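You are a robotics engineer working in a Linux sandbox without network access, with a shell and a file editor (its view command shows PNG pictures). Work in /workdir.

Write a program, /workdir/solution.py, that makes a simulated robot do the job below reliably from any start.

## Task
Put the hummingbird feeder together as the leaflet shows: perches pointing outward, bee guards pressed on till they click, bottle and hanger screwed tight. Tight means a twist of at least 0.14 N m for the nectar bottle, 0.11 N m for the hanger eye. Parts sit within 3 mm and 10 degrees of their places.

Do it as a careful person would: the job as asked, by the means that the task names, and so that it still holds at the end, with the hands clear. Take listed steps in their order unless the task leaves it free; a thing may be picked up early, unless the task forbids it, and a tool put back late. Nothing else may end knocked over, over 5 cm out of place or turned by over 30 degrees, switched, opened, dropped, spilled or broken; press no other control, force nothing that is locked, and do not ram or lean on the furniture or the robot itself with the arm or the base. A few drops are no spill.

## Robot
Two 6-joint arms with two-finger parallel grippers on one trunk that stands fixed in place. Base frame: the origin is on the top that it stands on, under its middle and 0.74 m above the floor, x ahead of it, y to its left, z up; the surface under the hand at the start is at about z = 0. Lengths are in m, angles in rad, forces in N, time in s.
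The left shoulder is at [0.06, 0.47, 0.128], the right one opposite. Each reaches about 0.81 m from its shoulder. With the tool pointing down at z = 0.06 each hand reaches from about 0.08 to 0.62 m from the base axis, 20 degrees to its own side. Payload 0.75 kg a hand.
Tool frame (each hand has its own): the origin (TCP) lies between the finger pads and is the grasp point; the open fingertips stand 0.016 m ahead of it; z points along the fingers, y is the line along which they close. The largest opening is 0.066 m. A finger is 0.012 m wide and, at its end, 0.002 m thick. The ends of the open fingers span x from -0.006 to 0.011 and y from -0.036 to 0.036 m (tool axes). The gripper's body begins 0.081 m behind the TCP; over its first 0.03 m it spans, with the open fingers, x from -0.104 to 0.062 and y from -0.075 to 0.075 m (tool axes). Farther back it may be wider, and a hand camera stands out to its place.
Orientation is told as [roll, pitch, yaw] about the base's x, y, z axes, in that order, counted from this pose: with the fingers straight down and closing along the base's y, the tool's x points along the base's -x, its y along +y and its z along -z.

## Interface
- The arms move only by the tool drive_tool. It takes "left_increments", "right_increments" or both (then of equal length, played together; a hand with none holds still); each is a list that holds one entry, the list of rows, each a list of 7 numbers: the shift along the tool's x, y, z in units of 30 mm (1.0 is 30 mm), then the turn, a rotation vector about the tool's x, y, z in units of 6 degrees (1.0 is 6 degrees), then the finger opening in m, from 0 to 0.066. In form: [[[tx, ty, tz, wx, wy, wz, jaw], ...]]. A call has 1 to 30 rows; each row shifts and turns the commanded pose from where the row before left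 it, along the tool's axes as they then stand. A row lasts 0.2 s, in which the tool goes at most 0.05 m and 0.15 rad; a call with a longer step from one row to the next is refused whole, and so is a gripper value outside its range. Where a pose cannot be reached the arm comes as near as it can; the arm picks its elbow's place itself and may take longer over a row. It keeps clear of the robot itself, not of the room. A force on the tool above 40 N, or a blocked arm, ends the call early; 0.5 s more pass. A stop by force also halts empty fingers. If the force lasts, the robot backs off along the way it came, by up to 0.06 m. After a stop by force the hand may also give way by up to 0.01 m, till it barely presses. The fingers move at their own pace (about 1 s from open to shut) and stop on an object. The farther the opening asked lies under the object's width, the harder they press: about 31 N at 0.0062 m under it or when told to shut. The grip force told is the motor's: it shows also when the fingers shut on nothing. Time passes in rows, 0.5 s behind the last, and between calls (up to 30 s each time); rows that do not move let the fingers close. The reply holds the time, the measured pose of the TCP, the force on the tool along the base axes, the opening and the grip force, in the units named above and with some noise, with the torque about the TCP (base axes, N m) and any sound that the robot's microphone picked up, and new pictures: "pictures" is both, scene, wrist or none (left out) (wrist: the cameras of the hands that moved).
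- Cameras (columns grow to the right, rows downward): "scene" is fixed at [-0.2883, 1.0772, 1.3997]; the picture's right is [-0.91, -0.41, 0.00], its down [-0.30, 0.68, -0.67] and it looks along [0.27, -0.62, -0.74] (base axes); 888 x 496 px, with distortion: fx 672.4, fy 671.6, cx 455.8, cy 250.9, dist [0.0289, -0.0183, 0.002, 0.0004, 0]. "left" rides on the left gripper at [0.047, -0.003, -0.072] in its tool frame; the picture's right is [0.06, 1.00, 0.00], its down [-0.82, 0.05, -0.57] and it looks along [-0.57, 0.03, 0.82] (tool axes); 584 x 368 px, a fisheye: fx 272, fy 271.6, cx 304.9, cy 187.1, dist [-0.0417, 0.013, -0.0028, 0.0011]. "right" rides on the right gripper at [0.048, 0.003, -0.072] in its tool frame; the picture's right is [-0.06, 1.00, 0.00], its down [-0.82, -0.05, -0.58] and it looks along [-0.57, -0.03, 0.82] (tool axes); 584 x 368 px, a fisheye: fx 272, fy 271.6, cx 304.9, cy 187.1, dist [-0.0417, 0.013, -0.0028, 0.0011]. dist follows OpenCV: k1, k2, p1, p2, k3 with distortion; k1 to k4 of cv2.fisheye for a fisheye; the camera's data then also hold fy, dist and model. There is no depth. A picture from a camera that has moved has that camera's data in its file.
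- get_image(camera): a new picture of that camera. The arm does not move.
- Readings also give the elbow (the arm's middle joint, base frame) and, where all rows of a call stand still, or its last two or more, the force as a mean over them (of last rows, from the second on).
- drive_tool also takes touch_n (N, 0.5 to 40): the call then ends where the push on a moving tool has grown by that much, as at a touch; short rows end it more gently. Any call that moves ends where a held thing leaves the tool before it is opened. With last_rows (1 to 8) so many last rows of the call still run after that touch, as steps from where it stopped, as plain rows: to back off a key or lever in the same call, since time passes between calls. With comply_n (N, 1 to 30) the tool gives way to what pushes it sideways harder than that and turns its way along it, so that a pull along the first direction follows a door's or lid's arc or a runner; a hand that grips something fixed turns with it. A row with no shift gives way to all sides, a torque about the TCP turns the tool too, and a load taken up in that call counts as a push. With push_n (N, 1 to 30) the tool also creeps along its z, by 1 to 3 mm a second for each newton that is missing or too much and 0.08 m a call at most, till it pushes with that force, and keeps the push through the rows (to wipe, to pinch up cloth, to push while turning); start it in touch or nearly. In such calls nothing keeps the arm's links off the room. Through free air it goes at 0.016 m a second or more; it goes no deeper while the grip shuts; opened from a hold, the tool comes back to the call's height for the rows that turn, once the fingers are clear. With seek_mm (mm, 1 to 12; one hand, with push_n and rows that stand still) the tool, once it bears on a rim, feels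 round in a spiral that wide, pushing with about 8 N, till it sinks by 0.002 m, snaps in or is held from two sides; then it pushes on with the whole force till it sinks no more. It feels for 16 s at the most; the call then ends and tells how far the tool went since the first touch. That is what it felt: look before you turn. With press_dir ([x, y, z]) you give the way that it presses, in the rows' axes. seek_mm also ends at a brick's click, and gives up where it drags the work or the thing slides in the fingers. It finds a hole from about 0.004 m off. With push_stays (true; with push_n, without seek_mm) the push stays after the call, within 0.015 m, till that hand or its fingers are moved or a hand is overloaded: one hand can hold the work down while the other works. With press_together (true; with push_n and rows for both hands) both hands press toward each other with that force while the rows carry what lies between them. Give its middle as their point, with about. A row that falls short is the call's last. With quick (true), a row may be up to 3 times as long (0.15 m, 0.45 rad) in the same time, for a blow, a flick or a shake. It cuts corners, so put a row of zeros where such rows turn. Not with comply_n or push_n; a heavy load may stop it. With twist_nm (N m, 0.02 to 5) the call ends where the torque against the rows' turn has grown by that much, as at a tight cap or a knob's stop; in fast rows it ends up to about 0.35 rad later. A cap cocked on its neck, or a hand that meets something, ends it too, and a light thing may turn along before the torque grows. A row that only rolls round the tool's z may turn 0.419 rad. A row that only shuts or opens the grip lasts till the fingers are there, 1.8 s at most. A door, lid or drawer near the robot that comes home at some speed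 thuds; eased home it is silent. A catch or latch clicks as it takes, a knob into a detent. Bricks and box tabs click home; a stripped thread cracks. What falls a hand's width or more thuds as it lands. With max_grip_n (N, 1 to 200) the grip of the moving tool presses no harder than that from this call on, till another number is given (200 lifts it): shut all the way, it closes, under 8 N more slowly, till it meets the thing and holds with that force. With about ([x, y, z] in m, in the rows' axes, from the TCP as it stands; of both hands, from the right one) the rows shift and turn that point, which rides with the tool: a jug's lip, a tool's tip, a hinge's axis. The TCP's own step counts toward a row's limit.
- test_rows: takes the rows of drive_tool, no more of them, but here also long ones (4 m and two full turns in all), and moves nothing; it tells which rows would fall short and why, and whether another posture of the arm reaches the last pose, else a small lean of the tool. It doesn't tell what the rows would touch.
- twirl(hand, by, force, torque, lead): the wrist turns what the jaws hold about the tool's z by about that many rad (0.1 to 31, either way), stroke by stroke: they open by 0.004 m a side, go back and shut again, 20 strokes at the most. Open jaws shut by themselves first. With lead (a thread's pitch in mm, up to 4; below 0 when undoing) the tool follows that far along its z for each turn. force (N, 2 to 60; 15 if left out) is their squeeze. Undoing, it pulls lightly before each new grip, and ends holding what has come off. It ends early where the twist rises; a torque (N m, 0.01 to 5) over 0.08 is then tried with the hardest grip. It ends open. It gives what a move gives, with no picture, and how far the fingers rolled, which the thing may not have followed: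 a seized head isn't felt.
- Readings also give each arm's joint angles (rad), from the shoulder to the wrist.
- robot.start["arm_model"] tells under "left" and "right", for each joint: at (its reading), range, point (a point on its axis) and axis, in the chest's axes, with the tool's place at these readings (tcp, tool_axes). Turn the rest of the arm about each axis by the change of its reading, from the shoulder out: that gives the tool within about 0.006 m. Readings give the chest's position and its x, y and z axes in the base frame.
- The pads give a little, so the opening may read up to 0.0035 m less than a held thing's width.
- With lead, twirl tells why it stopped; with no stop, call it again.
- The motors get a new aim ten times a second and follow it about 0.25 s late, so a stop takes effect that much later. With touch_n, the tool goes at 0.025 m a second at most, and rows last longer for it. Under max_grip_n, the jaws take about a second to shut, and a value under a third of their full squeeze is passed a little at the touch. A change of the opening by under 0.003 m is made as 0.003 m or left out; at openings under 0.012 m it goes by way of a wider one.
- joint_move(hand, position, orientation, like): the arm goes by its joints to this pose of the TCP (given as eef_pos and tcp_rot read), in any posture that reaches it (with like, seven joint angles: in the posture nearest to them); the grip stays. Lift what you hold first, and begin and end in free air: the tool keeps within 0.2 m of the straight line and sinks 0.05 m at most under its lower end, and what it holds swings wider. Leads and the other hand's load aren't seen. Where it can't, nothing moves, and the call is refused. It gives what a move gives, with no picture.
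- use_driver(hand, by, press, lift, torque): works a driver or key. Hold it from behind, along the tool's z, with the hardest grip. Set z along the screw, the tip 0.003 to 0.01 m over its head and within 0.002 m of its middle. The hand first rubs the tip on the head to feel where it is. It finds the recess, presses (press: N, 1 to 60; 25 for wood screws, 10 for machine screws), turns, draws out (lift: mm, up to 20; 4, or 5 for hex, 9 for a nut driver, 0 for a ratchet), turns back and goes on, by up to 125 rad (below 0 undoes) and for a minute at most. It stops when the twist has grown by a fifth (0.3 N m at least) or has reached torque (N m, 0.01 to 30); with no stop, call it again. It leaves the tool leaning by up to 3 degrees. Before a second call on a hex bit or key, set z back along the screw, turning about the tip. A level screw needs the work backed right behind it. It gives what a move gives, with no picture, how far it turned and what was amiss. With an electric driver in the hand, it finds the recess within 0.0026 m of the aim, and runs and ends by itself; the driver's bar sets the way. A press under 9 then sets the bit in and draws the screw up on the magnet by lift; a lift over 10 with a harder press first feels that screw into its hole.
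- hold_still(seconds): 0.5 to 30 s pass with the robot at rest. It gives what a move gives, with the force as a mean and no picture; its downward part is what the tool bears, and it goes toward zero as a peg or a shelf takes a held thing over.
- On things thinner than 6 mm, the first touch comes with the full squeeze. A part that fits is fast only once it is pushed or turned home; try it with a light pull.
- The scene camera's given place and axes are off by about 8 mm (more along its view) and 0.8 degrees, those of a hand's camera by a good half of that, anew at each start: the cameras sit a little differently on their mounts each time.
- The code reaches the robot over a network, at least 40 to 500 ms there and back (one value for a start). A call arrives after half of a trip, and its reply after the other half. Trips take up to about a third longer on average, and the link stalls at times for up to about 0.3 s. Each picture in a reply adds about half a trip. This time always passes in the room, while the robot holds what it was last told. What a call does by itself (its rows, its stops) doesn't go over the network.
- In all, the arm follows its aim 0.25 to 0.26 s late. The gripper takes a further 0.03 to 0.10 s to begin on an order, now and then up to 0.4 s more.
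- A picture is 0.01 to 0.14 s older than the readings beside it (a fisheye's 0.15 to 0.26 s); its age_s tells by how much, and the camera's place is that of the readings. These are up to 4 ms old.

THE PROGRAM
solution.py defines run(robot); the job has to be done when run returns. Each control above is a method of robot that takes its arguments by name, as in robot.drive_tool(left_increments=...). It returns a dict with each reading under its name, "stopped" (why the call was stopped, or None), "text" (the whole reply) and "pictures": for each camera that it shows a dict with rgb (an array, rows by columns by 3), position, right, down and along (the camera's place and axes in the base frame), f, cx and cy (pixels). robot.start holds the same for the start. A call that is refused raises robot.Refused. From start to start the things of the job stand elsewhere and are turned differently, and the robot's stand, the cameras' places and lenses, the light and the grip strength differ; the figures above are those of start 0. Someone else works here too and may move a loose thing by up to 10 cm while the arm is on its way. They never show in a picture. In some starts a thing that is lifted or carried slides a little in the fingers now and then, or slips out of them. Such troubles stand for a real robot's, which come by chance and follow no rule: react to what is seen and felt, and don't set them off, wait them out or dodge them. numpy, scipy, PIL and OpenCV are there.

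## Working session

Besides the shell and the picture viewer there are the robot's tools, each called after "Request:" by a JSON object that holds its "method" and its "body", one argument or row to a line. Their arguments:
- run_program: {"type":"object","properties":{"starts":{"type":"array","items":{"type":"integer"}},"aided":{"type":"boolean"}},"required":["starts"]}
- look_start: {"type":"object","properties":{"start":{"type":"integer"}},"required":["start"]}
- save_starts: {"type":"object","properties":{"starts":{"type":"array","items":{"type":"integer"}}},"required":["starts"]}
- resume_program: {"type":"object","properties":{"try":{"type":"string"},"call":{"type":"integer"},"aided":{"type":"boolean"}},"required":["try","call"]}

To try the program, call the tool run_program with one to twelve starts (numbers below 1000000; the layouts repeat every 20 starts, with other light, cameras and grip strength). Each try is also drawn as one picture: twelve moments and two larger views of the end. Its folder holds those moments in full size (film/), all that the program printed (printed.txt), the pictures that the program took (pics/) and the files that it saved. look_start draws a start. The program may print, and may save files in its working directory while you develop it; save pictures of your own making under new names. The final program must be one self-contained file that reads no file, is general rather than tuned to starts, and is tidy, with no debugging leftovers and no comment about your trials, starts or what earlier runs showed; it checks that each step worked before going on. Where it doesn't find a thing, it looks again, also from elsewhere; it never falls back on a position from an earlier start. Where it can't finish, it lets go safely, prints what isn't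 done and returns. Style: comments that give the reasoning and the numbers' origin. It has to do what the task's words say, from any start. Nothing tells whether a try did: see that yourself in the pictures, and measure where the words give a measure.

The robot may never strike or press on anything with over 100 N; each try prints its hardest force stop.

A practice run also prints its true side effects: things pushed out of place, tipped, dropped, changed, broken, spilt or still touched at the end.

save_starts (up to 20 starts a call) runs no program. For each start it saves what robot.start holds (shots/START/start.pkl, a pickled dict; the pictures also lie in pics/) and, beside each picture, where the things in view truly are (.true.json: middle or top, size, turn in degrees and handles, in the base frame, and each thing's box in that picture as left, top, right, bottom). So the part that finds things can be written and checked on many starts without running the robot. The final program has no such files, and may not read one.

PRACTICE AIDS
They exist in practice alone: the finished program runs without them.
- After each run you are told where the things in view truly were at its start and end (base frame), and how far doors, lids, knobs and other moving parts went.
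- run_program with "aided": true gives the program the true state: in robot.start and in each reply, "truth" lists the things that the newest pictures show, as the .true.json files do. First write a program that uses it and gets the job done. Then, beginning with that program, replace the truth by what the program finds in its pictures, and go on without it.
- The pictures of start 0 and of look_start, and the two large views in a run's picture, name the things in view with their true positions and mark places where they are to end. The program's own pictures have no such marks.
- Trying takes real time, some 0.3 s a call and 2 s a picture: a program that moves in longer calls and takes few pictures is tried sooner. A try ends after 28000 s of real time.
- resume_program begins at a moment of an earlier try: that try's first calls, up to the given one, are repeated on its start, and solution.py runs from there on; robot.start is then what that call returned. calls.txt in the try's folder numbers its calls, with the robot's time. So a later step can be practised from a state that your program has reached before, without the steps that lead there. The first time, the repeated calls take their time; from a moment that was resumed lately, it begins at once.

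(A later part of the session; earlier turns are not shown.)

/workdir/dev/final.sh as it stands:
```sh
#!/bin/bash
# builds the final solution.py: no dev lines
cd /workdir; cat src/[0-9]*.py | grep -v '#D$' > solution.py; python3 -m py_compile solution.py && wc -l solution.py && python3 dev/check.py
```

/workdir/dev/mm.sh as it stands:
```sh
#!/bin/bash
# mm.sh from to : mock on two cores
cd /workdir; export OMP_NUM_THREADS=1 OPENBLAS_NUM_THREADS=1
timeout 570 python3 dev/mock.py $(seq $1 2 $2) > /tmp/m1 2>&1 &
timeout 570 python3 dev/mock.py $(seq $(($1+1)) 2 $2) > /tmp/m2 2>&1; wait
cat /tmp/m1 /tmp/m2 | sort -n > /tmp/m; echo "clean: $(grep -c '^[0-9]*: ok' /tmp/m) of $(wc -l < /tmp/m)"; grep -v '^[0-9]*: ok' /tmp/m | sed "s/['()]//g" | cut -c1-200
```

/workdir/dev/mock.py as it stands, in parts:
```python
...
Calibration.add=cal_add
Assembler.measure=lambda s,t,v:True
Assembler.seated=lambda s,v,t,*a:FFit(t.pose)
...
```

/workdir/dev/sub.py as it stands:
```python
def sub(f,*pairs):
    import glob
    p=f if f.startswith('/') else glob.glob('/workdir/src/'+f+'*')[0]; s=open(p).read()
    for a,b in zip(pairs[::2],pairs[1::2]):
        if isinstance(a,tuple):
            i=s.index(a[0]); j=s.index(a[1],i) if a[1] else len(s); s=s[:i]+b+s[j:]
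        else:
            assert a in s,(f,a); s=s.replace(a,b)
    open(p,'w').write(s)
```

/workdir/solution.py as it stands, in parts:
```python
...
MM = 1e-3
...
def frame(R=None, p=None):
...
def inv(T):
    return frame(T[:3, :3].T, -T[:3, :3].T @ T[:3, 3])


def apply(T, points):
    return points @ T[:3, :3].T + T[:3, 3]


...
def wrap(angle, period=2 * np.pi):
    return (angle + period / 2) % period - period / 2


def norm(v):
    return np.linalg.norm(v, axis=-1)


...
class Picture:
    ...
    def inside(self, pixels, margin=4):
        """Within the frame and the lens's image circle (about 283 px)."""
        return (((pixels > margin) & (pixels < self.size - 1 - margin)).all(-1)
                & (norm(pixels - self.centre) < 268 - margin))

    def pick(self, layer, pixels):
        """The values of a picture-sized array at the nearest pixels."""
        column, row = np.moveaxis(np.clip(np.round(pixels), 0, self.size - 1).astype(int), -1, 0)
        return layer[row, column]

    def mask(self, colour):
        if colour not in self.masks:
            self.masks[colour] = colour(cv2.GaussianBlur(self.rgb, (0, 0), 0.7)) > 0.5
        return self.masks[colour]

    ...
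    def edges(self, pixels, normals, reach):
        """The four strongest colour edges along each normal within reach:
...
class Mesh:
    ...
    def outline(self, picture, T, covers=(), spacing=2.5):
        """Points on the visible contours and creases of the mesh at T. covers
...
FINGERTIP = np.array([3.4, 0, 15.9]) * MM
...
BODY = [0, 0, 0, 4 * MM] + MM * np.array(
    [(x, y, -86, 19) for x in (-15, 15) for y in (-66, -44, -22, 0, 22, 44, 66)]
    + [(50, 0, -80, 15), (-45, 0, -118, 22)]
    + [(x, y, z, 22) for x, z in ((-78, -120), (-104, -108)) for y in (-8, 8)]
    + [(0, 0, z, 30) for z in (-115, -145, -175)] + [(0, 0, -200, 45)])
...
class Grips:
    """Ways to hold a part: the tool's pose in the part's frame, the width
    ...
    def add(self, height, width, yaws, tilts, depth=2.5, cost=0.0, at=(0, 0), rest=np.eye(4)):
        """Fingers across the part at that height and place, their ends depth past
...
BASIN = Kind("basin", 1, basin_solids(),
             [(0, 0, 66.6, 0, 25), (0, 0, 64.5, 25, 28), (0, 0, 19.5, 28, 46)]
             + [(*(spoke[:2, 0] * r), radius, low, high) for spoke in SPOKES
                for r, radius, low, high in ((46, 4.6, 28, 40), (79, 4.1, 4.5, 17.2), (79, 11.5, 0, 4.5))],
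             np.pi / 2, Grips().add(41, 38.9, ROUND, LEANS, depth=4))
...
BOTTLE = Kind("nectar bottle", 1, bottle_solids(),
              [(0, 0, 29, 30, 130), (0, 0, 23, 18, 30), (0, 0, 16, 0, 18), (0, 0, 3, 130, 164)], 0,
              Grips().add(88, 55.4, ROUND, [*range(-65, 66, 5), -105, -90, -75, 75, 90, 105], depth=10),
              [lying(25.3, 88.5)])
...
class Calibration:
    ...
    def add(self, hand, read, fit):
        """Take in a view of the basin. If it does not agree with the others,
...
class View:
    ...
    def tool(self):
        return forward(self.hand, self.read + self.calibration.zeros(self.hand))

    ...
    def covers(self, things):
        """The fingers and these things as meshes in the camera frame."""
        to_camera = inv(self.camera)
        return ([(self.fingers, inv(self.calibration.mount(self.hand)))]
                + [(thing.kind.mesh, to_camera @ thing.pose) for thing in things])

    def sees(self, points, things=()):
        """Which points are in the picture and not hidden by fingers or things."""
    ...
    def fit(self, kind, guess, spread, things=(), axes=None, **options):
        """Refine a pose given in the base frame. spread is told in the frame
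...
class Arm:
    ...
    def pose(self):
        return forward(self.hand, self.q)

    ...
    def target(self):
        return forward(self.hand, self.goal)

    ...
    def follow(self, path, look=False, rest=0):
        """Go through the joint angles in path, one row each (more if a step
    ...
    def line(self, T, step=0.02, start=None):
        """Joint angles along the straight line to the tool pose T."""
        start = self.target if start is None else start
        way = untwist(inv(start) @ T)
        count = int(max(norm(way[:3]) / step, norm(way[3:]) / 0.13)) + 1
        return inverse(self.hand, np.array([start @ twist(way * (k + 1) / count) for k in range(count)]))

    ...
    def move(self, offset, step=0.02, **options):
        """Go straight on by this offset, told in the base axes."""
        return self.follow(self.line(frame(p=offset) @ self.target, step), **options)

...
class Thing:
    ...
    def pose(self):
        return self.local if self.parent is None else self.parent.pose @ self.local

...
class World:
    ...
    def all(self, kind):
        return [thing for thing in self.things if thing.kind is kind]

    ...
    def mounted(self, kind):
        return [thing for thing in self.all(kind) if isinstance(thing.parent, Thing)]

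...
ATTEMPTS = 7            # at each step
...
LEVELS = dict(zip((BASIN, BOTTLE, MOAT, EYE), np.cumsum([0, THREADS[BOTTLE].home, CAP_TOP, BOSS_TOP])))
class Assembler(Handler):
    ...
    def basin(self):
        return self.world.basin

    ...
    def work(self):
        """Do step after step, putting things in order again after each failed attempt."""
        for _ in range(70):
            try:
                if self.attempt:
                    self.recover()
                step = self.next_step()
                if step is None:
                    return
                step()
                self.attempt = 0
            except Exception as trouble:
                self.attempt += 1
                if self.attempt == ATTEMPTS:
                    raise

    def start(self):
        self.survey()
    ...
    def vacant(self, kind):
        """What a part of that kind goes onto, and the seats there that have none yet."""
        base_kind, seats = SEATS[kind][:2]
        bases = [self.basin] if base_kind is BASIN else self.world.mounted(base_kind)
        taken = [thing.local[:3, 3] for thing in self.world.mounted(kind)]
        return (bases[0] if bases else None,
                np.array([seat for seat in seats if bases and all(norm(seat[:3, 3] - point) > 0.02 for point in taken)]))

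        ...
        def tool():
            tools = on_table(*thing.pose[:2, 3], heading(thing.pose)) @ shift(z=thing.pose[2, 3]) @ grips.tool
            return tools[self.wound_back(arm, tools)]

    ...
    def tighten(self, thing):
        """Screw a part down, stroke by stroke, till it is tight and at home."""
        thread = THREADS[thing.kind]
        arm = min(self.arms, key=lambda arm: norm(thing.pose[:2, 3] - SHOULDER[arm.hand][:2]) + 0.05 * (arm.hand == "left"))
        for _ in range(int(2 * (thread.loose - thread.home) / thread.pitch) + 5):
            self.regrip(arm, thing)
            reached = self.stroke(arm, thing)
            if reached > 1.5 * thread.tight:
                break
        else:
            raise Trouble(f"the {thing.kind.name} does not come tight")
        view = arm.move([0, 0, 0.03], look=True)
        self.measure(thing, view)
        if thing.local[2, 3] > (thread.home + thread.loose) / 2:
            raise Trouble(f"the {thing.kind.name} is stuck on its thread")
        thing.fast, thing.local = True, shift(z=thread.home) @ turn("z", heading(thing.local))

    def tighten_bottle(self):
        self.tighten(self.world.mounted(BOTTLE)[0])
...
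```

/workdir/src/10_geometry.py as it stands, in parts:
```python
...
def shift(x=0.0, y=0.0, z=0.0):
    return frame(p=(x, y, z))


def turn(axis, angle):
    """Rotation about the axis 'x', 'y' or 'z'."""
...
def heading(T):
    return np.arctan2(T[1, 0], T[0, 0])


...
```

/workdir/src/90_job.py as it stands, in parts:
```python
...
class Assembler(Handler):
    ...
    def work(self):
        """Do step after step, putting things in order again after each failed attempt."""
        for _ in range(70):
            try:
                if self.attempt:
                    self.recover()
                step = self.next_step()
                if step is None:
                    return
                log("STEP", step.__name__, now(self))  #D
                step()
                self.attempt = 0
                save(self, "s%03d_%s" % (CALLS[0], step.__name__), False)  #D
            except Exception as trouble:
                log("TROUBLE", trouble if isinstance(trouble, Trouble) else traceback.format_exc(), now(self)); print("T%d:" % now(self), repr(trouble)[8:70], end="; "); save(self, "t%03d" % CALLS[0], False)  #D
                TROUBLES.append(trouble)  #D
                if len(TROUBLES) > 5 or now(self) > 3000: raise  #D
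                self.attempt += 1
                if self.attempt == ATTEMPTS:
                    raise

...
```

```bash
cd /workdir && cat src/60_arm.py src/70_motion.py | grep -v '#D$'
```

```text
# ---------------------------------------------------------------------------
# One arm. All poses and joint angles here are true ones; the calibration's
# zeros and the joints' slack are added only when rows are made of them.
# ---------------------------------------------------------------------------

# A joint stays put till its aim is this far ahead of it (friction over
# stiffness), so the aim is led by as much in the way that the joint moves.
SLACK = np.array([0.0045, 0.012, 0.007, 0.002, 0.003, 0.004])
# How far each joint sags (rad) per metre of lever; fitted to the readings.
WRIST_SAG = np.array([0, 0.04, 0.025, 0, 0, 0])
HAND_SAG = np.array([0, 0, 0, 0.116, 0.03, 0])
HAND_WEIGHT = np.array([-0.02, 0, -0.1])
# N m per rad that a joint's aim is ahead; at the tool this is about 1 N per mm.
STIFFNESS = np.array([43, 265, 227, 78, 37, 25])


class Arm:
    def __init__(self, robot, hand, calibration):
        self.robot, self.hand, self.calibration = robot, hand, calibration
        self.note(robot.start)
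        self.jaw = WIDEST
        self.goal = self.q          # where the arm was last sent
        self.aim = None             # the commanded pose
        self.way = np.zeros(6)      # the sense in which each joint last moved
        self.bias = np.zeros(6)     # the sag that is left, learnt from the readings
        self.push = 0.0             # the force with which the fingertips are to bear down
        self.held = None
        self.clicks = 0             # heard during this arm's moves

    def note(self, reply):
        self.reply = reply
        self.read = reading(reply, self.hand)
        self.opening = reply[self.hand + "_opening"]

    @property
    def q(self):
        return self.read + self.calibration.zeros(self.hand)

    @property
    def pose(self):
        return forward(self.hand, self.q)

    @property
    def target(self):
        return forward(self.hand, self.goal)

    @property
    def gripping(self):
        return self.reply[self.hand + "_grip_force"] > 3 and self.opening > 2 * MM

    def balls(self, q, opening=None):
        """Balls round the arm and what it holds."""
        extra = finger_balls(max(self.opening, self.jaw) if opening is None else opening)
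        if self.held:
            points = apply(self.held.local, self.held.kind.cloud[::4])
            extra = np.r_[extra, np.c_[points, np.full(len(points), 2 * MM)]]
        return arm_balls(self.hand, q, extra)

    def command_for(self, q, way=0):
        # The sag grows with the levers of the wrist and of the hand.
        points, axes = joint_axes(self.hand, q)
        wrist, hand, tip = (np.cross(axes, point - points)[:, 2] for point in
                            (points[4], *apply(forward(self.hand, q), np.array([HAND_WEIGHT, FINGERTIP]))))
        # Merely aiming lower would also push sideways, and drag the work along.
        sag = WRIST_SAG * wrist + HAND_SAG * hand - self.push * tip / STIFFNESS
        return q - self.calibration.zeros(self.hand) + sag + self.bias + SLACK * way

    def call(self, control, **arguments):
        try:
            self.note(getattr(self.robot, control)(**arguments))
        except self.robot.Refused as refusal:
            self.lose_aim()
            raise Trouble(f"the {self.hand} arm refused a move: {refusal}") from refusal
        self.clicks += "snap" in self.reply["text"] or "click" in self.reply["text"]
        return self.reply

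    def anchor(self):
        """Rows are steps from the commanded pose, which the robot does not
        tell, and which drifts by some millimetres in a hundred calls. A joint
        move to where the arm is makes it known again."""
        self.way[:] = 0
        q = self.command_for(self.goal)
        self.aim = forward(self.hand, q)
        angles = Rotation.from_matrix((self.aim @ DOWN)[:3, :3]).as_euler("xyz")
        with contextlib.suppress(Trouble):
            self.call("joint_move", hand=self.hand, position=self.aim[:3, 3].tolist(),
                      orientation=angles.tolist(), like=np.insert(q, 2, 0).tolist())

    def lose_aim(self):
        """After a stop the command is only about where the arm is."""
        self.way[:] = 0
        self.goal = self.q
        self.aim = forward(self.hand, self.command_for(self.goal))

    def rows(self, start, poses):
        steps = [untwist(inv(A) @ B) for A, B in zip([start] + poses, poses)]
        return [(step / np.repeat([0.03, 6 * DEG], 3)).tolist() + [self.jaw] for step in steps]

    def permits(self, path):
        """Whether the robot would go along a path. It keeps up to 40 mm from its
        own feet, reckoning with open fingers, so near them it is asked."""
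        balls = np.concatenate([self.balls(q, WIDEST) for q in path])
        if (gaps(ROBOT[1:], balls[:, :3]) - balls[:, 3]).min() > 0.045:
            return True
        poses = [forward(self.hand, self.command_for(q)) for q in path[::-(len(path) // 30 + 1)][::-1]]
        try:
            return "robot's body" not in self.robot.test_rows(
                **{self.hand + "_increments": [self.rows(self.aim, poses)]})["text"]
        except self.robot.Refused:
            return True

    def follow(self, path, look=False, rest=0):
        """Go through the joint angles in path, one row each (more if a step
        is too long for a row). With look, the last reply brings a picture."""
        if np.isnan(path).any():
            raise Trouble(f"the {self.hand} arm cannot reach there")
        poses = [self.aim]
        for q in path:
            moved = q - self.goal
            self.way = np.where(np.abs(moved) > 1e-4, np.sign(moved), self.way)
            self.goal, pose = q, forward(self.hand, self.command_for(q, self.way))
            step = untwist(inv(poses[-1]) @ pose)
            count = int(max(norm(step[:3]) / 0.049, norm(step[3:]) / 0.148)) + 1
            poses += [between(poses[-1], pose, (k + 1) / count) for k in range(count)]
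        # A picture is up to 0.26 s old and the joints creep, so the arm rests first.
        poses += poses[-1:] * max(rest, 5 * look)
        short = 0.0
        for first in range(0, len(poses) - 1, 30):
            part = poses[first + 1:first + 31]
            wanted = {"pictures": "wrist"} if look and first + 31 >= len(poses) else {}
            self.call("drive_tool", **{self.hand + "_increments": [self.rows(self.aim, part)]}, **wanted)
            self.aim = part[-1]
            # Near its feet the robot holds the hand back a little, which does no harm.
            short += max(map(float, re.findall(r"short by ([\d.]+) m", self.reply["text"])), default=0)
            if self.reply["stopped"] or short > 0.012:
                self.lose_aim()
                raise Trouble(f"the {self.hand} arm stopped: {self.reply['stopped'] or 'out of reach'}")
        view = View(self, self.reply["pictures"][self.hand]) if look else None
        if short:
            self.anchor()
        return view

    def line(self, T, step=0.02, start=None):
        """Joint angles along the straight line to the tool pose T."""
        start = self.target if start is None else start
        way = untwist(inv(start) @ T)
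        count = int(max(norm(way[:3]) / step, norm(way[3:]) / 0.13)) + 1
        return inverse(self.hand, np.array([start @ twist(way * (k + 1) / count) for k in range(count)]))

    def sweep(self, a, b):
        """Joint angles from a to b, all joints evenly, in steps of one row."""
        poses = np.array([forward(self.hand, q) for q in np.linspace(a, b, 7)])
        steps = np.array([untwist(inv(A) @ B) for A, B in zip(poses, poses[1:])])
        count = int(6 * max(norm(steps[:, :3]).max() / 0.04, norm(steps[:, 3:]).max() / 0.135)) + 1
        return np.linspace(a, b, count + 1)[1:]

    def approach(self, T, back=8 * MM):
        """A path that comes down on T with every joint moving, so that all
        lag alike each time and what is left can be learnt as bias."""
        end = inverse(self.hand, T)
        run = end - inverse(self.hand, shift(z=back) @ T)
        run = np.where(np.abs(run) > 0.004, run, np.where(run < -0.001, -0.004, 0.004))
        return np.array([end - run * share for share in (1, 1, 0.6, 0.3, 0.1, 0)])

    def settle(self, T, point=FINGERTIP, within=0.8 * MM, tries=4):
        """Bring the tool to T, judged at that point of it, by the readings."""
        for _ in range(tries):
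            self.follow(self.approach(T), rest=3)
            miss = norm((apply(self.pose, point) - apply(T, point)) * [1, 1, 0.6])
            # Friction scatters each landing by about 0.7 mm, so a small miss teaches little.
            gain = np.interp(miss, [1.5 * MM, 4 * MM], [0.3, 0.7])
            self.bias = np.clip(self.bias + gain * (self.goal - self.q), -0.03, 0.03)
            if miss < within:
                break

    def move(self, offset, step=0.02, **options):
        """Go straight on by this offset, told in the base axes."""
        return self.follow(self.line(frame(p=offset) @ self.target, step), **options)

    def bear_down(self, push, rest=3):
        self.push = push
        self.follow([self.goal], rest=rest)

    def set_jaw(self, jaw, look=False):
        self.jaw = float(np.clip(jaw, 0, WIDEST))
        return self.follow([], look, rest=2)


# ---------------------------------------------------------------------------
# Getting about and looking about.
# ---------------------------------------------------------------------------

TRAVEL_GAP = 15 * MM        # a fast arm strays about 10 mm from its path
DRAWN_IN = np.array([-0.35, 1.95])      # shoulder and elbow with the hand high and near


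class Scout:
    """Moves the arms clear of what is on the map, and fills the map."""

    def __init__(self, robot):
        self.robot, self.calibration = robot, Calibration(robot.start)
        self.arms = [Arm(robot, hand, self.calibration) for hand in HANDS]
        self.world = World(self.arms)
        self.attempt = 0        # at the present step
        self.height = 0.12      # of an empty hand under way, till the map is made
        self.berth = 0.0        # how far the feeder may be from its place on the map

    def whim(self, count):
        """Chance costs for a choice of postures, so that a new attempt differs from a failed one."""
        return min(self.attempt, 3) * np.random.default_rng(self.attempt).random(count)

    def raised(self, arm, q, height):
        """A path from q till nothing of the hand or its load is under that
        height: straight up as far as it reaches, then by the shoulder."""
        balls = arm.balls(q)
        rise, T = height - (balls[:, 2] - balls[:, 3]).min(), forward(arm.hand, q)
        path = [q]
        count = int(np.ceil(max(rise, 0) / 0.025))
        for k in range(1, count + 1):
            above = inverse(arm.hand, shift(z=rise * k / count) @ T)
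            if not np.isfinite(strain(above)):
                above = path[-1] - [0, rise / count / norm(T[:2, 3] - SHOULDER[arm.hand][:2]), 0, 0, 0, 0]
            path.append(above)

    def crossings(self, arm, a, b):
        """Paths from posture a to posture b, the plainest first."""
        straight = arm.line(forward(arm.hand, b), 0.035, forward(arm.hand, a))
        if np.isfinite(strain(straight)).all() and np.abs(np.diff(np.r_[[a], straight], axis=0)).max() < 0.3:
            yield straight
        yield arm.sweep(a, b)
        # The hand's cameras swing wide as it rolls, so it first turns away from
        # the mast, or draws in toward its shoulder, or both.
        for outward, inward in ((0.2, 0), (0, 0.5), (0.35, 0.5), (0.2, 1), (0.6, 1)):
            a2, b2 = (q + np.r_[-outward * (q[0] > 0.6), inward * (DRAWN_IN - q[1:3]), 0, 0, 0] for q in (a, b))
            yield np.r_[arm.sweep(a, a2), arm.sweep(a2, b2), arm.sweep(b2, b)]

    def route(self, arm, end):
        """The lowest clear path to the joint angles end: up, across and down."""
        def gap(path, berth=0.0):
            least = np.inf
            for q in path:
                least = min(least, self.world.clearance(arm, arm.balls(q), berth=berth))
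                if least < -0.02:
                    break
            return least

        # A load is carried low, so that it comes to no harm should it slip.
        heights = [h for h in (0.022, 0.04, 0.056, 0.07) if arm.held] + [self.height, 0.12, 0.17, 0.25]
        least = [min(gap([q]), TRAVEL_GAP) - 3 * MM for q in (arm.goal, end)]
        best = (min(*least, 0), None)
        for height in heights:
            up, down = self.raised(arm, arm.goal, height), self.raised(arm, end, height)[::-1]
            if gap(up) < min(least[0], 2 * MM) or gap(down) < min(least[1], 2 * MM):
                continue
            for middle in itertools.islice(self.crossings(arm, up[-1], down[0]), 2 if height < 0.07 else None):
                path, room = np.r_[up[1:], middle, down[1:]], gap(middle, self.berth)
                if (room > TRAVEL_GAP or room - 0.02 * height > best[0]) and arm.permits(path):
                    if room > TRAVEL_GAP:
                        return path
                    best = room - 0.02 * height, path
        if best[1] is None:
            raise Trouble(f"there is no clear way for the {arm.hand} arm")
        return best[1]

    def travel(self, arm, T, look=False):
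        """Go to the tool pose T, with the other arm out of the way."""
        end = inverse(arm.hand, T)
        if not np.isfinite(strain(end)):
            raise Trouble(f"the {arm.hand} arm cannot reach there")
        path = self.route(arm, end)
        arm.anchor()
        return arm.follow(path, look)

    def park(self, arm):
        T = shift(0.27, -0.5 * SIDE[arm.hand], 0.24) @ DOWN
        if norm(arm.target[:3, 3] - T[:3, 3]) > 0.01:
            self.travel(arm, T)

    def other(self, arm):
        return self.arms[1 - self.arms.index(arm)]

    def viewpoints(self, arm, point, distance, tilts=(-40, -25, -10, 5, 20, 35), aside=0.25):
        """Postures in which the camera sees a point from that far, that much
        (rad) off the picture's middle, away from the fingers; and their lines of sight."""
        mount = self.calibration.mount(arm.hand)
        poses = np.array([turn("z", yaw * DEG) @ turn("y", tilt * DEG) @ DOWN for yaw in ROUND for tilt in tilts])
        cameras = poses @ mount
        aims = cameras[:, :3, 2] * np.cos(aside) - cameras[:, :3, 1] * np.sin(aside)
        poses[:, :3, 3] = point - distance * aims - cameras[:, :3, 3]
        q = inverse(arm.hand, poses)
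        fine = np.isfinite(strain(q))
        return q[fine], aims[fine]

    def airy(self, arm, q):
        """Whether a posture is fit for looking from."""
        balls = arm.balls(q)
        return ((balls[:, 2] - balls[:, 3]).min() > 0.75 * self.height
                and (balls[:, 0] + balls[:, 3] - balls[:, 2] / 2).max() < (0.5 if self.height > 0.1 else 0.7)
                and (gaps(ROBOT[:1], balls[:, :3]) - balls[:, 3]).min() > 0.045
                and self.world.clearance(arm, balls, berth=self.berth, alone=True) > 0.025)

    def look_at(self, point, distance=0.27, arms=None, dislike=lambda aims: 6 * (1 + aims[:, 2])):
        """Look at a point with the arm that does it best. dislike gives a cost
        for each line of sight; as a rule, the steepest is the best."""
        options = []
        for arm in arms or self.arms:
            for farther in (0, 0.06, 0.12):
                q, aims = self.viewpoints(arm, point, distance + farther)
                cost = strain(q) + dislike(aims) + 25 * farther + 0.4 * norm(q - arm.goal) + self.whim(len(q))
                options += zip(cost, itertools.repeat(arm), q)
        for cost, arm, q in sorted(options, key=lambda option: option[0]):
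            if np.isfinite(cost) and self.airy(arm, q):
                self.park(self.other(arm))
                arm.jaw = arm.jaw if arm.held else WIDEST
                return self.travel(arm, forward(arm.hand, q), look=True)
        return None

    def search(self, done, near=None):
        """Look over the table, beginning near a point, till done() is true."""
        world = self.world
        reach = np.min([norm(CELLS[..., :2] - SHOULDER[hand][:2]) for hand in HANDS], 0)
        area = (reach < 0.72) & (gaps(ROBOT, CELLS) > 0.02) & (CELLS[..., 0] < 0.69)
        world.seen[:] = False
        while not done():
            left = area & ~world.seen & (world.leaflet_gap(CELLS) > 0)
            # The thickest patch of unseen cells that is near comes first.
            worth = uniform_filter(left.astype(float), 17) * left
            if left.sum() < 30:
                return False
            start = self.last if near is None else near
            cell = CELLS.reshape(-1, 3)[np.argmax(worth / (0.3 + norm(CELLS - start)) ** (1 if near is None else 6))]
            view = self.look_at(cell if world.seen.any() or near is None else near)
            if view:
                world.update(view)
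            world.seen |= norm(CELLS - cell) < (0.04 if view else 0.08)
            self.last = cell
        return True

    def spot_basin(self, view):
        """The middle of the largest red patch, if it is as large as the basin."""
        for middle, size in sorted(view.blobs(BASIN), key=lambda blob: -blob[1].prod()):
            spot = view.ground(middle, 0.02)
            if size.max() / view.picture.focal[0] * norm(spot - view.camera[:3, 3]) > 0.095:
                return spot, (middle, size)
        return None, None

    def find_basin(self, arm):
        """Roughly where the basin is, without trust in the calibration."""
        for x, y in [(0.3, 0), (0.4, -0.15), (0.2, -0.15), (0.2, 0.15), (0.4, 0.15), (0.3, -0.35), (0.3, 0.35)]:
            view = self.look_at(np.array([x, y, 0]), 0.3, [arm])
            spot = self.spot_basin(view)[0] if view else None
            if spot is not None:
                return spot
        raise Trouble("the basin is not to be seen")

    def calibrate(self, arm, count, distances):
        """Add that many views of the basin, each as unlike the others as may be."""
        calibration, used = self.calibration, []
        spot = np.r_[calibration.places[-1][:2], 0.02] if calibration.places else self.find_basin(arm)
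        self.park(self.other(arm))
        arm.jaw = WIDEST
        for attempt in range(2 * count + 4):
            q = np.concatenate([self.viewpoints(arm, spot, distance, aside=aside)[0]
                                for distance in distances for aside in (0.1, 0.3)])
            novelty = np.min([norm((q - u) * [2, 2, 2, 2, 2, 0.6]) for u in used], 0) if used else -norm(q - arm.goal)
            order = np.argsort(0.5 * strain(q) - novelty)
            used.append(next((q[k] for k in order if self.airy(arm, q[k])), None))
            if used[-1] is None:
                break
            view = self.travel(arm, forward(arm.hand, used[-1]), look=True)
            seen, blob = self.spot_basin(view)
            fits = [view.locate(BASIN, blob, BASIN.rests, UNCALIBRATED)] if blob else []
            if calibration.places:
                fits.append(view.fit(BASIN, on_table(*calibration.places[-1]), UNCALIBRATED, reaches=(10, 7, 4, 3, 2, 2)))
            fit = max(filter(None, fits), key=lambda f: f.share + f.inner / 2, default=None)
            if fit and fit.share > 0.7 and fit.count > 60:
                calibration.add(arm.hand, view.read, fit)
                spot, count = np.r_[calibration.places[-1][:2], 0.02], count - 1
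                if count == 0:
                    return
            else:
                spot = self.find_basin(arm) if seen is None else seen
        raise Trouble(f"the {arm.hand} camera cannot be calibrated on the basin")

    def survey(self):
        for arm in self.arms:
            self.calibrate(arm, 6, (0.2, 0.26, 0.33))
        self.last = np.r_[self.calibration.places[-1][:2], 0]
        self.search(lambda: False)
        self.height = 0.075
```

```bash
cd /workdir && sed -n 24,62p runs/034_start77/log.txt | cut -c1-230; grep -l "left the tool" runs/0{2,3}*/log.txt | while read f; do echo $f; grep -B3 "TROUBLE.*left the tool" $f | grep -o "hover [a-z ]*\|row [0-9]*\|grip 0.*" | tr '\n' ';'; echo; done
```

```text
STEP set_up_basin 249.8
site [ 0.21 -0.01] []
hover basin left cost 0.2 q [ 1.01  0.6   1.11  0.01  1.43 -0.97] True 1
  at grip share 0.96 off [ 0.433 -2.375  1.263] lag [ 2.247 -0.839  1.61 ] z -0.5 2
  grip 0.0374 27.7
  held bare stays 0.85 -> 0.95 share 0.95 0.82 n 215   d [ 0.  -0.4 -0.3] [ 0.1 -0.  -0.1] TRUE d [-4. -0. -1.] tilt 1/1 3
   text: 279.4 stopped in row 8 (left hand): the held thing left the tool; the commanded pose is now the measured one
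STOP left stopped in row 8 (left hand): the held thing left the tool; the commanded pose is now the measured one stopped in row 8 (left hand): the held thing left the tool; the commanded pose is now the measured one
TROUBLE the left arm stopped: stopped in row 8 (left hand): the held thing left the tool; the commanded pose is now the measured one 279.4
SAVED t099 279.4
review left True [252.426   6.25    0.412] 4
STEP set_up_basin 284.8
site [ 0.21 -0.01] []
hover basin left cost 0.2 q [ 1.18  0.56  1.19 -0.    1.39  0.1 ] True 5
  at grip share 0.99 off [-0.216  0.417 -2.209] lag [ 0.391 -0.416 -1.707] z 0.3 6
  at grip share 1.00 off [ 1.089 -0.381  1.513] lag [ 0.116 -0.326  1.159] z -0.0 7
  grip 0.0385 30.9
  held bare stays 0.63 -> 0.97 share 0.98 0.80 n 216   d [-0.3 -0.4 -0. ] [-0.  -0.3  0.1] TRUE d [-2. -0. -0.] tilt 1/0 8
  held bare stays 0.97 -> 0.98 share 0.98 0.82 n 213   d [ 0.  -0.  -0.1] [0.  0.1 0.1] TRUE d [-3. -1. -0.] tilt 0/0 9
   text: 315.1 stopped in row 8 (left hand): the held thing left the tool; the commanded pose is now the measured one
STOP left stopped in row 8 (left hand): the held thing left the tool; the commanded pose is now the measured one stopped in row 8 (left hand): the held thing left the tool; the commanded pose is now the measured one
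TROUBLE the left arm stopped: stopped in row 8 (left hand): the held thing left the tool; the commanded pose is now the measured one 315.1
SAVED t114 315.1
review left True [210.329 -11.029   0.429] 10
STEP set_up_basin 319.8
site [ 0.21 -0.01] []
cal left 1.0 259; cal left 0.81 171; cal left 0.86 183; cal left 0.97 259; cal left 0.99 222; cal left 0.8 164; cal right 0.98 201; cal right 0.97 280; cal right 0.81 230; cal right 0.74 149; cal right 0.99 229; cal right 1.0 276;
STEP add_flower 421.4
hover flower left cost 0.2 q [ 0.65  0.03  2.12 -0.    1.   -0.16] True 11
  at grip share 0.84 off [-1.112 -0.248 -0.264] lag [-0.577  0.613 -0.375] z -1.4 12
  grip 0.0317 31.6
  held bare stays 0.79 -> 0.79 share 0.78 0.83 n 109   d [-0.1 -0.2 -0.1] [0.  0.6 0.2] TRUE d [-4. -0.  1.] tilt 1/0 13
  held stays 0.81 TRUE d [-2. -1.  1.] tilt 0/1
  see basin share 0.98 0.82 n 251 tries 1 z -1.1 tilt [-3. -3.] d [-1.1  1.2 -1.1] 14
  line up [-3.244 -0.304 25.572]
  held stays 0.82 TRUE d [-2. -0.  0.] tilt 1/0
  see basin share 0.97 0.76 n 262 tries 1 z -0.4 tilt [-1. -3.] d [ 0.2 -0.4  0.7] 15
  line up [-0.128  0.18  16.971]
  down [0.008 0.264 7.511] [0.8, -1.7, 1.8]
runs/034_start77/log.txt
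row 8;row 8;row 8;row 8;row 8;row 8;row 8;row 8;
```

```bash
cd /workdir && python3 - <<'E'
exec(open('/workdir/dev/sub.py').read())
p='/workdir/src/10_geometry.py'; s=open(p).read()
doc='''"""Puts the hummingbird feeder together in the leaflet's order: flowers, bee
guards, perches, nectar bottle, ant moat, hanger eye.

The hand cameras find the parts by fitting models of them to edges. The arms are
first calibrated on views of the basin, which is then set where both reach it.
Each part is measured in the fingers and lined up in the same picture as its seat,
so that what is left of the arm's error cancels. A map of the table tells the next
step; when a check fails, the hands are emptied, the map is brought up to date
from new pictures, and the step is tried in another posture.
"""

'''
if not s.startswith('"""'): open(p,'w').write(doc+s)
sub('70','''        self.berth = 0.0        # how far the feeder may be from its place on the map
''','''        self.berth = 0.0        # how far the feeder may be from its place on the map
        self.last = None        # the spot that the search has last looked at
''')
sub('90','''                self.attempt += 1
                if self.attempt == ATTEMPTS:
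                    raise
''','''                self.attempt += 1
                if self.attempt == ATTEMPTS:
                    raise
                print("Trying again:", trouble)
''','''        thing.fast, thing.local = True, shift(z=thread.home) @ turn("z", heading(thing.local))
''','''        thing.fast, thing.local = True, shift(z=thread.home) @ turn("z", heading(thing.local))
        print(f"The {thing.kind.name} is tight at {reached:.2f} N m.")
''', '; print("T%d:" % now(self), repr(trouble)[8:70], end="; ")','')
E
sed -i 's/^Assembler.measure=lambda/_print=print\ndef print(*a,**k):\n    if not str(a[0]).startswith("The "): _print(*a,**({"end":"; "} if a[0]=="Trying again:" else k))\nAssembler.measure=lambda/' dev/mock.py
dev/mm.sh 0 5; dev/final.sh | tail -4; grep -n "log(\|snap(\|dump(\|save(\|open(\|truth\|print(" solution.py; awk 'length>125' solution.py | wc -l; awk '{ if (length>m) m=length } END {print m}' solution.py; grep -n -i "start\b\|starts\|trial\|run \|runs\|tried\|earlier" solution.py | grep "#\|\"\"\"" 
```

```text
clean: 6 of 6
unused local taken vacant
unused globals ['run']
unknown attrs ['BORDER_REPLICATE', 'CC_STAT_WIDTH', 'GaussianBlur', 'INTER_CUBIC', 'MORPH_OPEN', 'Refused', 'arm', 'as_euler', 'as_matrix', 'as_rotvec', 'aside', 'at', 'choice', 'connectedComponentsWithStats', 'default_rng', 'dilate', 'fillConvexPoly', 'findall', 'from_euler', 'from_matrix', 'from_rotvec', 'grip', 'islice', 'lift', 'morphologyEx', 'namedtuple', 'pitch', 'poses', 'product', 'remap', 'suppress', 'svd', 'test_rows', 'tight']
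unused methods []
1818:                print("Trying again:", trouble)
2315:        print(f"The {thing.kind.name} is tight at {reached:.2f} N m.")
2332:                print("While withdrawing:", trouble)
2340:        print("Giving up:", trouble)
2343:    print("Not put on or not fast: " + ", ".join(undone) if undone else "The feeder is together.")
4
143
100:# Kinematics. Lengths and ranges are those of robot.start["arm_model"]; the
855:        """The best fit of the kind to a blob, or None: each rest is tried at
1617:        # Each picture starts from the same guess, lest errors add up.
2058:        Where it stands on the rim instead, places that far round are tried."""
2210:        """Stand the bottle on the start of the collar's thread."""
```

```bash
cd /workdir && for f in src/*.py; do grep -v '#D$' $f | awk -v f=$f 'length>120 {print f": "length": "$0}'; done
```

```text
src/40_models.py: 127:              [(0, 0, 7.8, 0, 15.3)], 0, Grips().add(11.7, 15.3, ROUND, LEANS, depth=3).add(12.7, 15.3, ROUND, LEANS, cost=0.5),
src/55_view.py: 124:         fits = {self.fit(kind, guess, spread, things, reaches=np.geomspace(reach, 2, 5)): usual for guess, usual in guesses}
src/65_world.py: 125:         if distance > 0.4 or view.sees(apply(thing.pose, kind.cloud[::3]), others).mean() < (0.15 if kind is BASIN else 0.4):
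src/65_world.py: 125:             fit = max([fit] + [f for f in fits if f and f.count > 0.5 * fit.count], key=lambda f: f.share + 0.1 * (f is fit))
src/65_world.py: 125:         redness = uniform_filter(1.0 * (view.picture.pick(view.picture.mask(red), pixels) & view.picture.inside(pixels)), 11)
src/70_motion.py: 122:                 fits.append(view.fit(BASIN, on_table(*calibration.places[-1]), UNCALIBRATED, reaches=(10, 7, 4, 3, 2, 2)))
src/80_handling.py: 134:         balls = np.r_[BODY[[0, 6, 7, 13, 14, 18, 19, 21, 23]] + [0, 0, 0, 5 * MM], finger_balls(0.04)[[0, 1, 12, 13, 32, 33, 44, 45]]]
src/80_handling.py: 121:             return view.fit(shape, view.tool @ guess, IN_HAND, axes=view.tool @ frame(p=FINGERTIP), reaches=(5, 3, 2, 2))
src/80_handling.py: 121:         free = ((gaps(ROBOT, points) > room + 0.04) & (norm(points - self.site[:3, 3]) > KEEP_CLEAR + kind.radius + 0.01)
src/90_job.py: 122:         if not self.ready or (norm(self.basin.pose[:2, 3] - self.site[:2, 3]) > 0.025 and not self.world.mounted(BOTTLE)):
src/90_job.py: 125:         ends = self.site @ shift(z=LEVELS[seats.base]) @ (self.vacant(thing.kind)[1] if seats.base is BASIN else seats.poses)
src/90_job.py: 126:         if norm(basin.pose[:2, 3] - self.site[:2, 3]) > 0.012 or abs(wrap(heading(basin.pose) - np.pi / 4, np.pi / 2)) > 0.15:
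src/90_job.py: 143:         if len(shape.mesh.outline(view.picture, inv(view.camera) @ pose, view.covers(others))["pixels"]) < (70 if thing is self.basin else 55):
src/90_job.py: 121:                 np.array([seat for seat in seats if bases and all(norm(seat[:3, 3] - point) > 0.02 for point in taken)]))
src/90_job.py: 123:             arm.follow(arm.line(shift(z=thing.pose[2, 3] + grips.tool[0, 2, 3] + 20 * MM - arm.target[2, 3]) @ arm.target))
src/90_job.py: 124:         arm = min(self.arms, key=lambda arm: norm(thing.pose[:2, 3] - SHOULDER[arm.hand][:2]) + 0.05 * (arm.hand == "left"))
```

```bash
cd /workdir && python3 - <<'E'
exec(open('/workdir/dev/sub.py').read())
sub('40','''[(0, 0, 7.8, 0, 15.3)], 0, Grips().add(11.7''','''[(0, 0, 7.8, 0, 15.3)], 0,
             Grips().add(11.7''')
sub('55','''np.geomspace(reach, 2, 5)): usual for guess, usual in guesses}''','''np.geomspace(reach, 2, 5)): usual
                for guess, usual in guesses}''')
sub('65','''        if distance > 0.4 or view.sees(apply(thing.pose, kind.cloud[::3]), others).mean() < (0.15 if kind is BASIN else 0.4):
''','''        enough = 0.15 if kind is BASIN else 0.4
        if distance > 0.4 or view.sees(apply(thing.pose, kind.cloud[::3]), others).mean() < enough:
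''','''f.count > 0.5 * fit.count], key=lambda''','''f.count > 0.5 * fit.count],
                      key=lambda''',
'''        redness = uniform_filter(1.0 * (view.picture.pick(view.picture.mask(red), pixels) & view.picture.inside(pixels)), 11)
''','''        reds = view.picture.pick(view.picture.mask(red), pixels) & view.picture.inside(pixels)
        redness = uniform_filter(reds.astype(float), 11)
''')
sub('70','''UNCALIBRATED, reaches=(10, 7, 4, 3, 2, 2)))''','''UNCALIBRATED,
                                     reaches=(10, 7, 4, 3, 2, 2)))''')
sub('80','''        balls = np.r_[BODY[[0, 6, 7, 13, 14, 18, 19, 21, 23]] + [0, 0, 0, 5 * MM], finger''','''        # For so many poses, the hand's outermost balls must do.
        balls = np.r_[BODY[[0, 6, 7, 13, 14, 18, 19, 21, 23]] + [0, 0, 0, 5 * MM],
                      finger''',
'''axes=view.tool @ frame(p=FINGERTIP), reaches=(5, 3, 2, 2))''','''axes=view.tool @ frame(p=FINGERTIP),
                            reaches=(5, 3, 2, 2))''',
'''> room + 0.04) & (norm(points - self.site''','''> room + 0.04)
                & (norm(points - self.site''')
sub('90','''> 0.025 and not self.world.mounted(BOTTLE)):''','''> 0.025
                              and not self.world.mounted(BOTTLE)):''',
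'''        ends = self.site @ shift(z=LEVELS[seats.base]) @ (self.vacant(thing.kind)[1] if seats.base is BASIN else seats.poses)
''','''        vacant = self.vacant(thing.kind)[1] if seats.base is BASIN else seats.poses
        ends = self.site @ shift(z=LEVELS[seats.base]) @ vacant
''',
'''        if norm(basin.pose[:2, 3] - self.site[:2, 3]) > 0.012 or abs(wrap(heading(basin.pose) - np.pi / 4, np.pi / 2)) > 0.15:
''','''        if (norm(basin.pose[:2, 3] - self.site[:2, 3]) > 0.012
                or abs(wrap(heading(basin.pose) - heading(self.site), BASIN.period)) > 0.15):
''',
'''        if len(shape.mesh.outline(view.picture, inv(view.camera) @ pose, view.covers(others))["pixels"]) < (70 if thing is self.basin else 55):
''','''        outline = shape.mesh.outline(view.picture, inv(view.camera) @ pose, view.covers(others))
        if len(outline["pixels"]) < (70 if thing is self.basin else 55):
''',
'''np.array([seat for seat in seats if bases and all(''','''np.array([seat for seat in seats
                          if bases and all(''',
'''            arm.follow(arm.line(shift(z=thing.pose[2, 3] + grips.tool[0, 2, 3] + 20 * MM - arm.target[2, 3]) @ arm.target))
''','''            arm.move([0, 0, thing.pose[2, 3] + grips.tool[0, 2, 3] + 20 * MM - arm.target[2, 3]])
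''',
'''        arm = min(self.arms, key=lambda arm: norm(thing.pose''','''        arm = min(self.arms,
                  key=lambda arm: norm(thing.pose''')
E
dev/mm.sh 0 19; dev/final.sh | grep -v "unused local\|unknown attrs"; cp solution.py dev/sol_035.py
```

```text
clean: 20 of 20
2359 solution.py
unused globals ['run']
unused methods []
```

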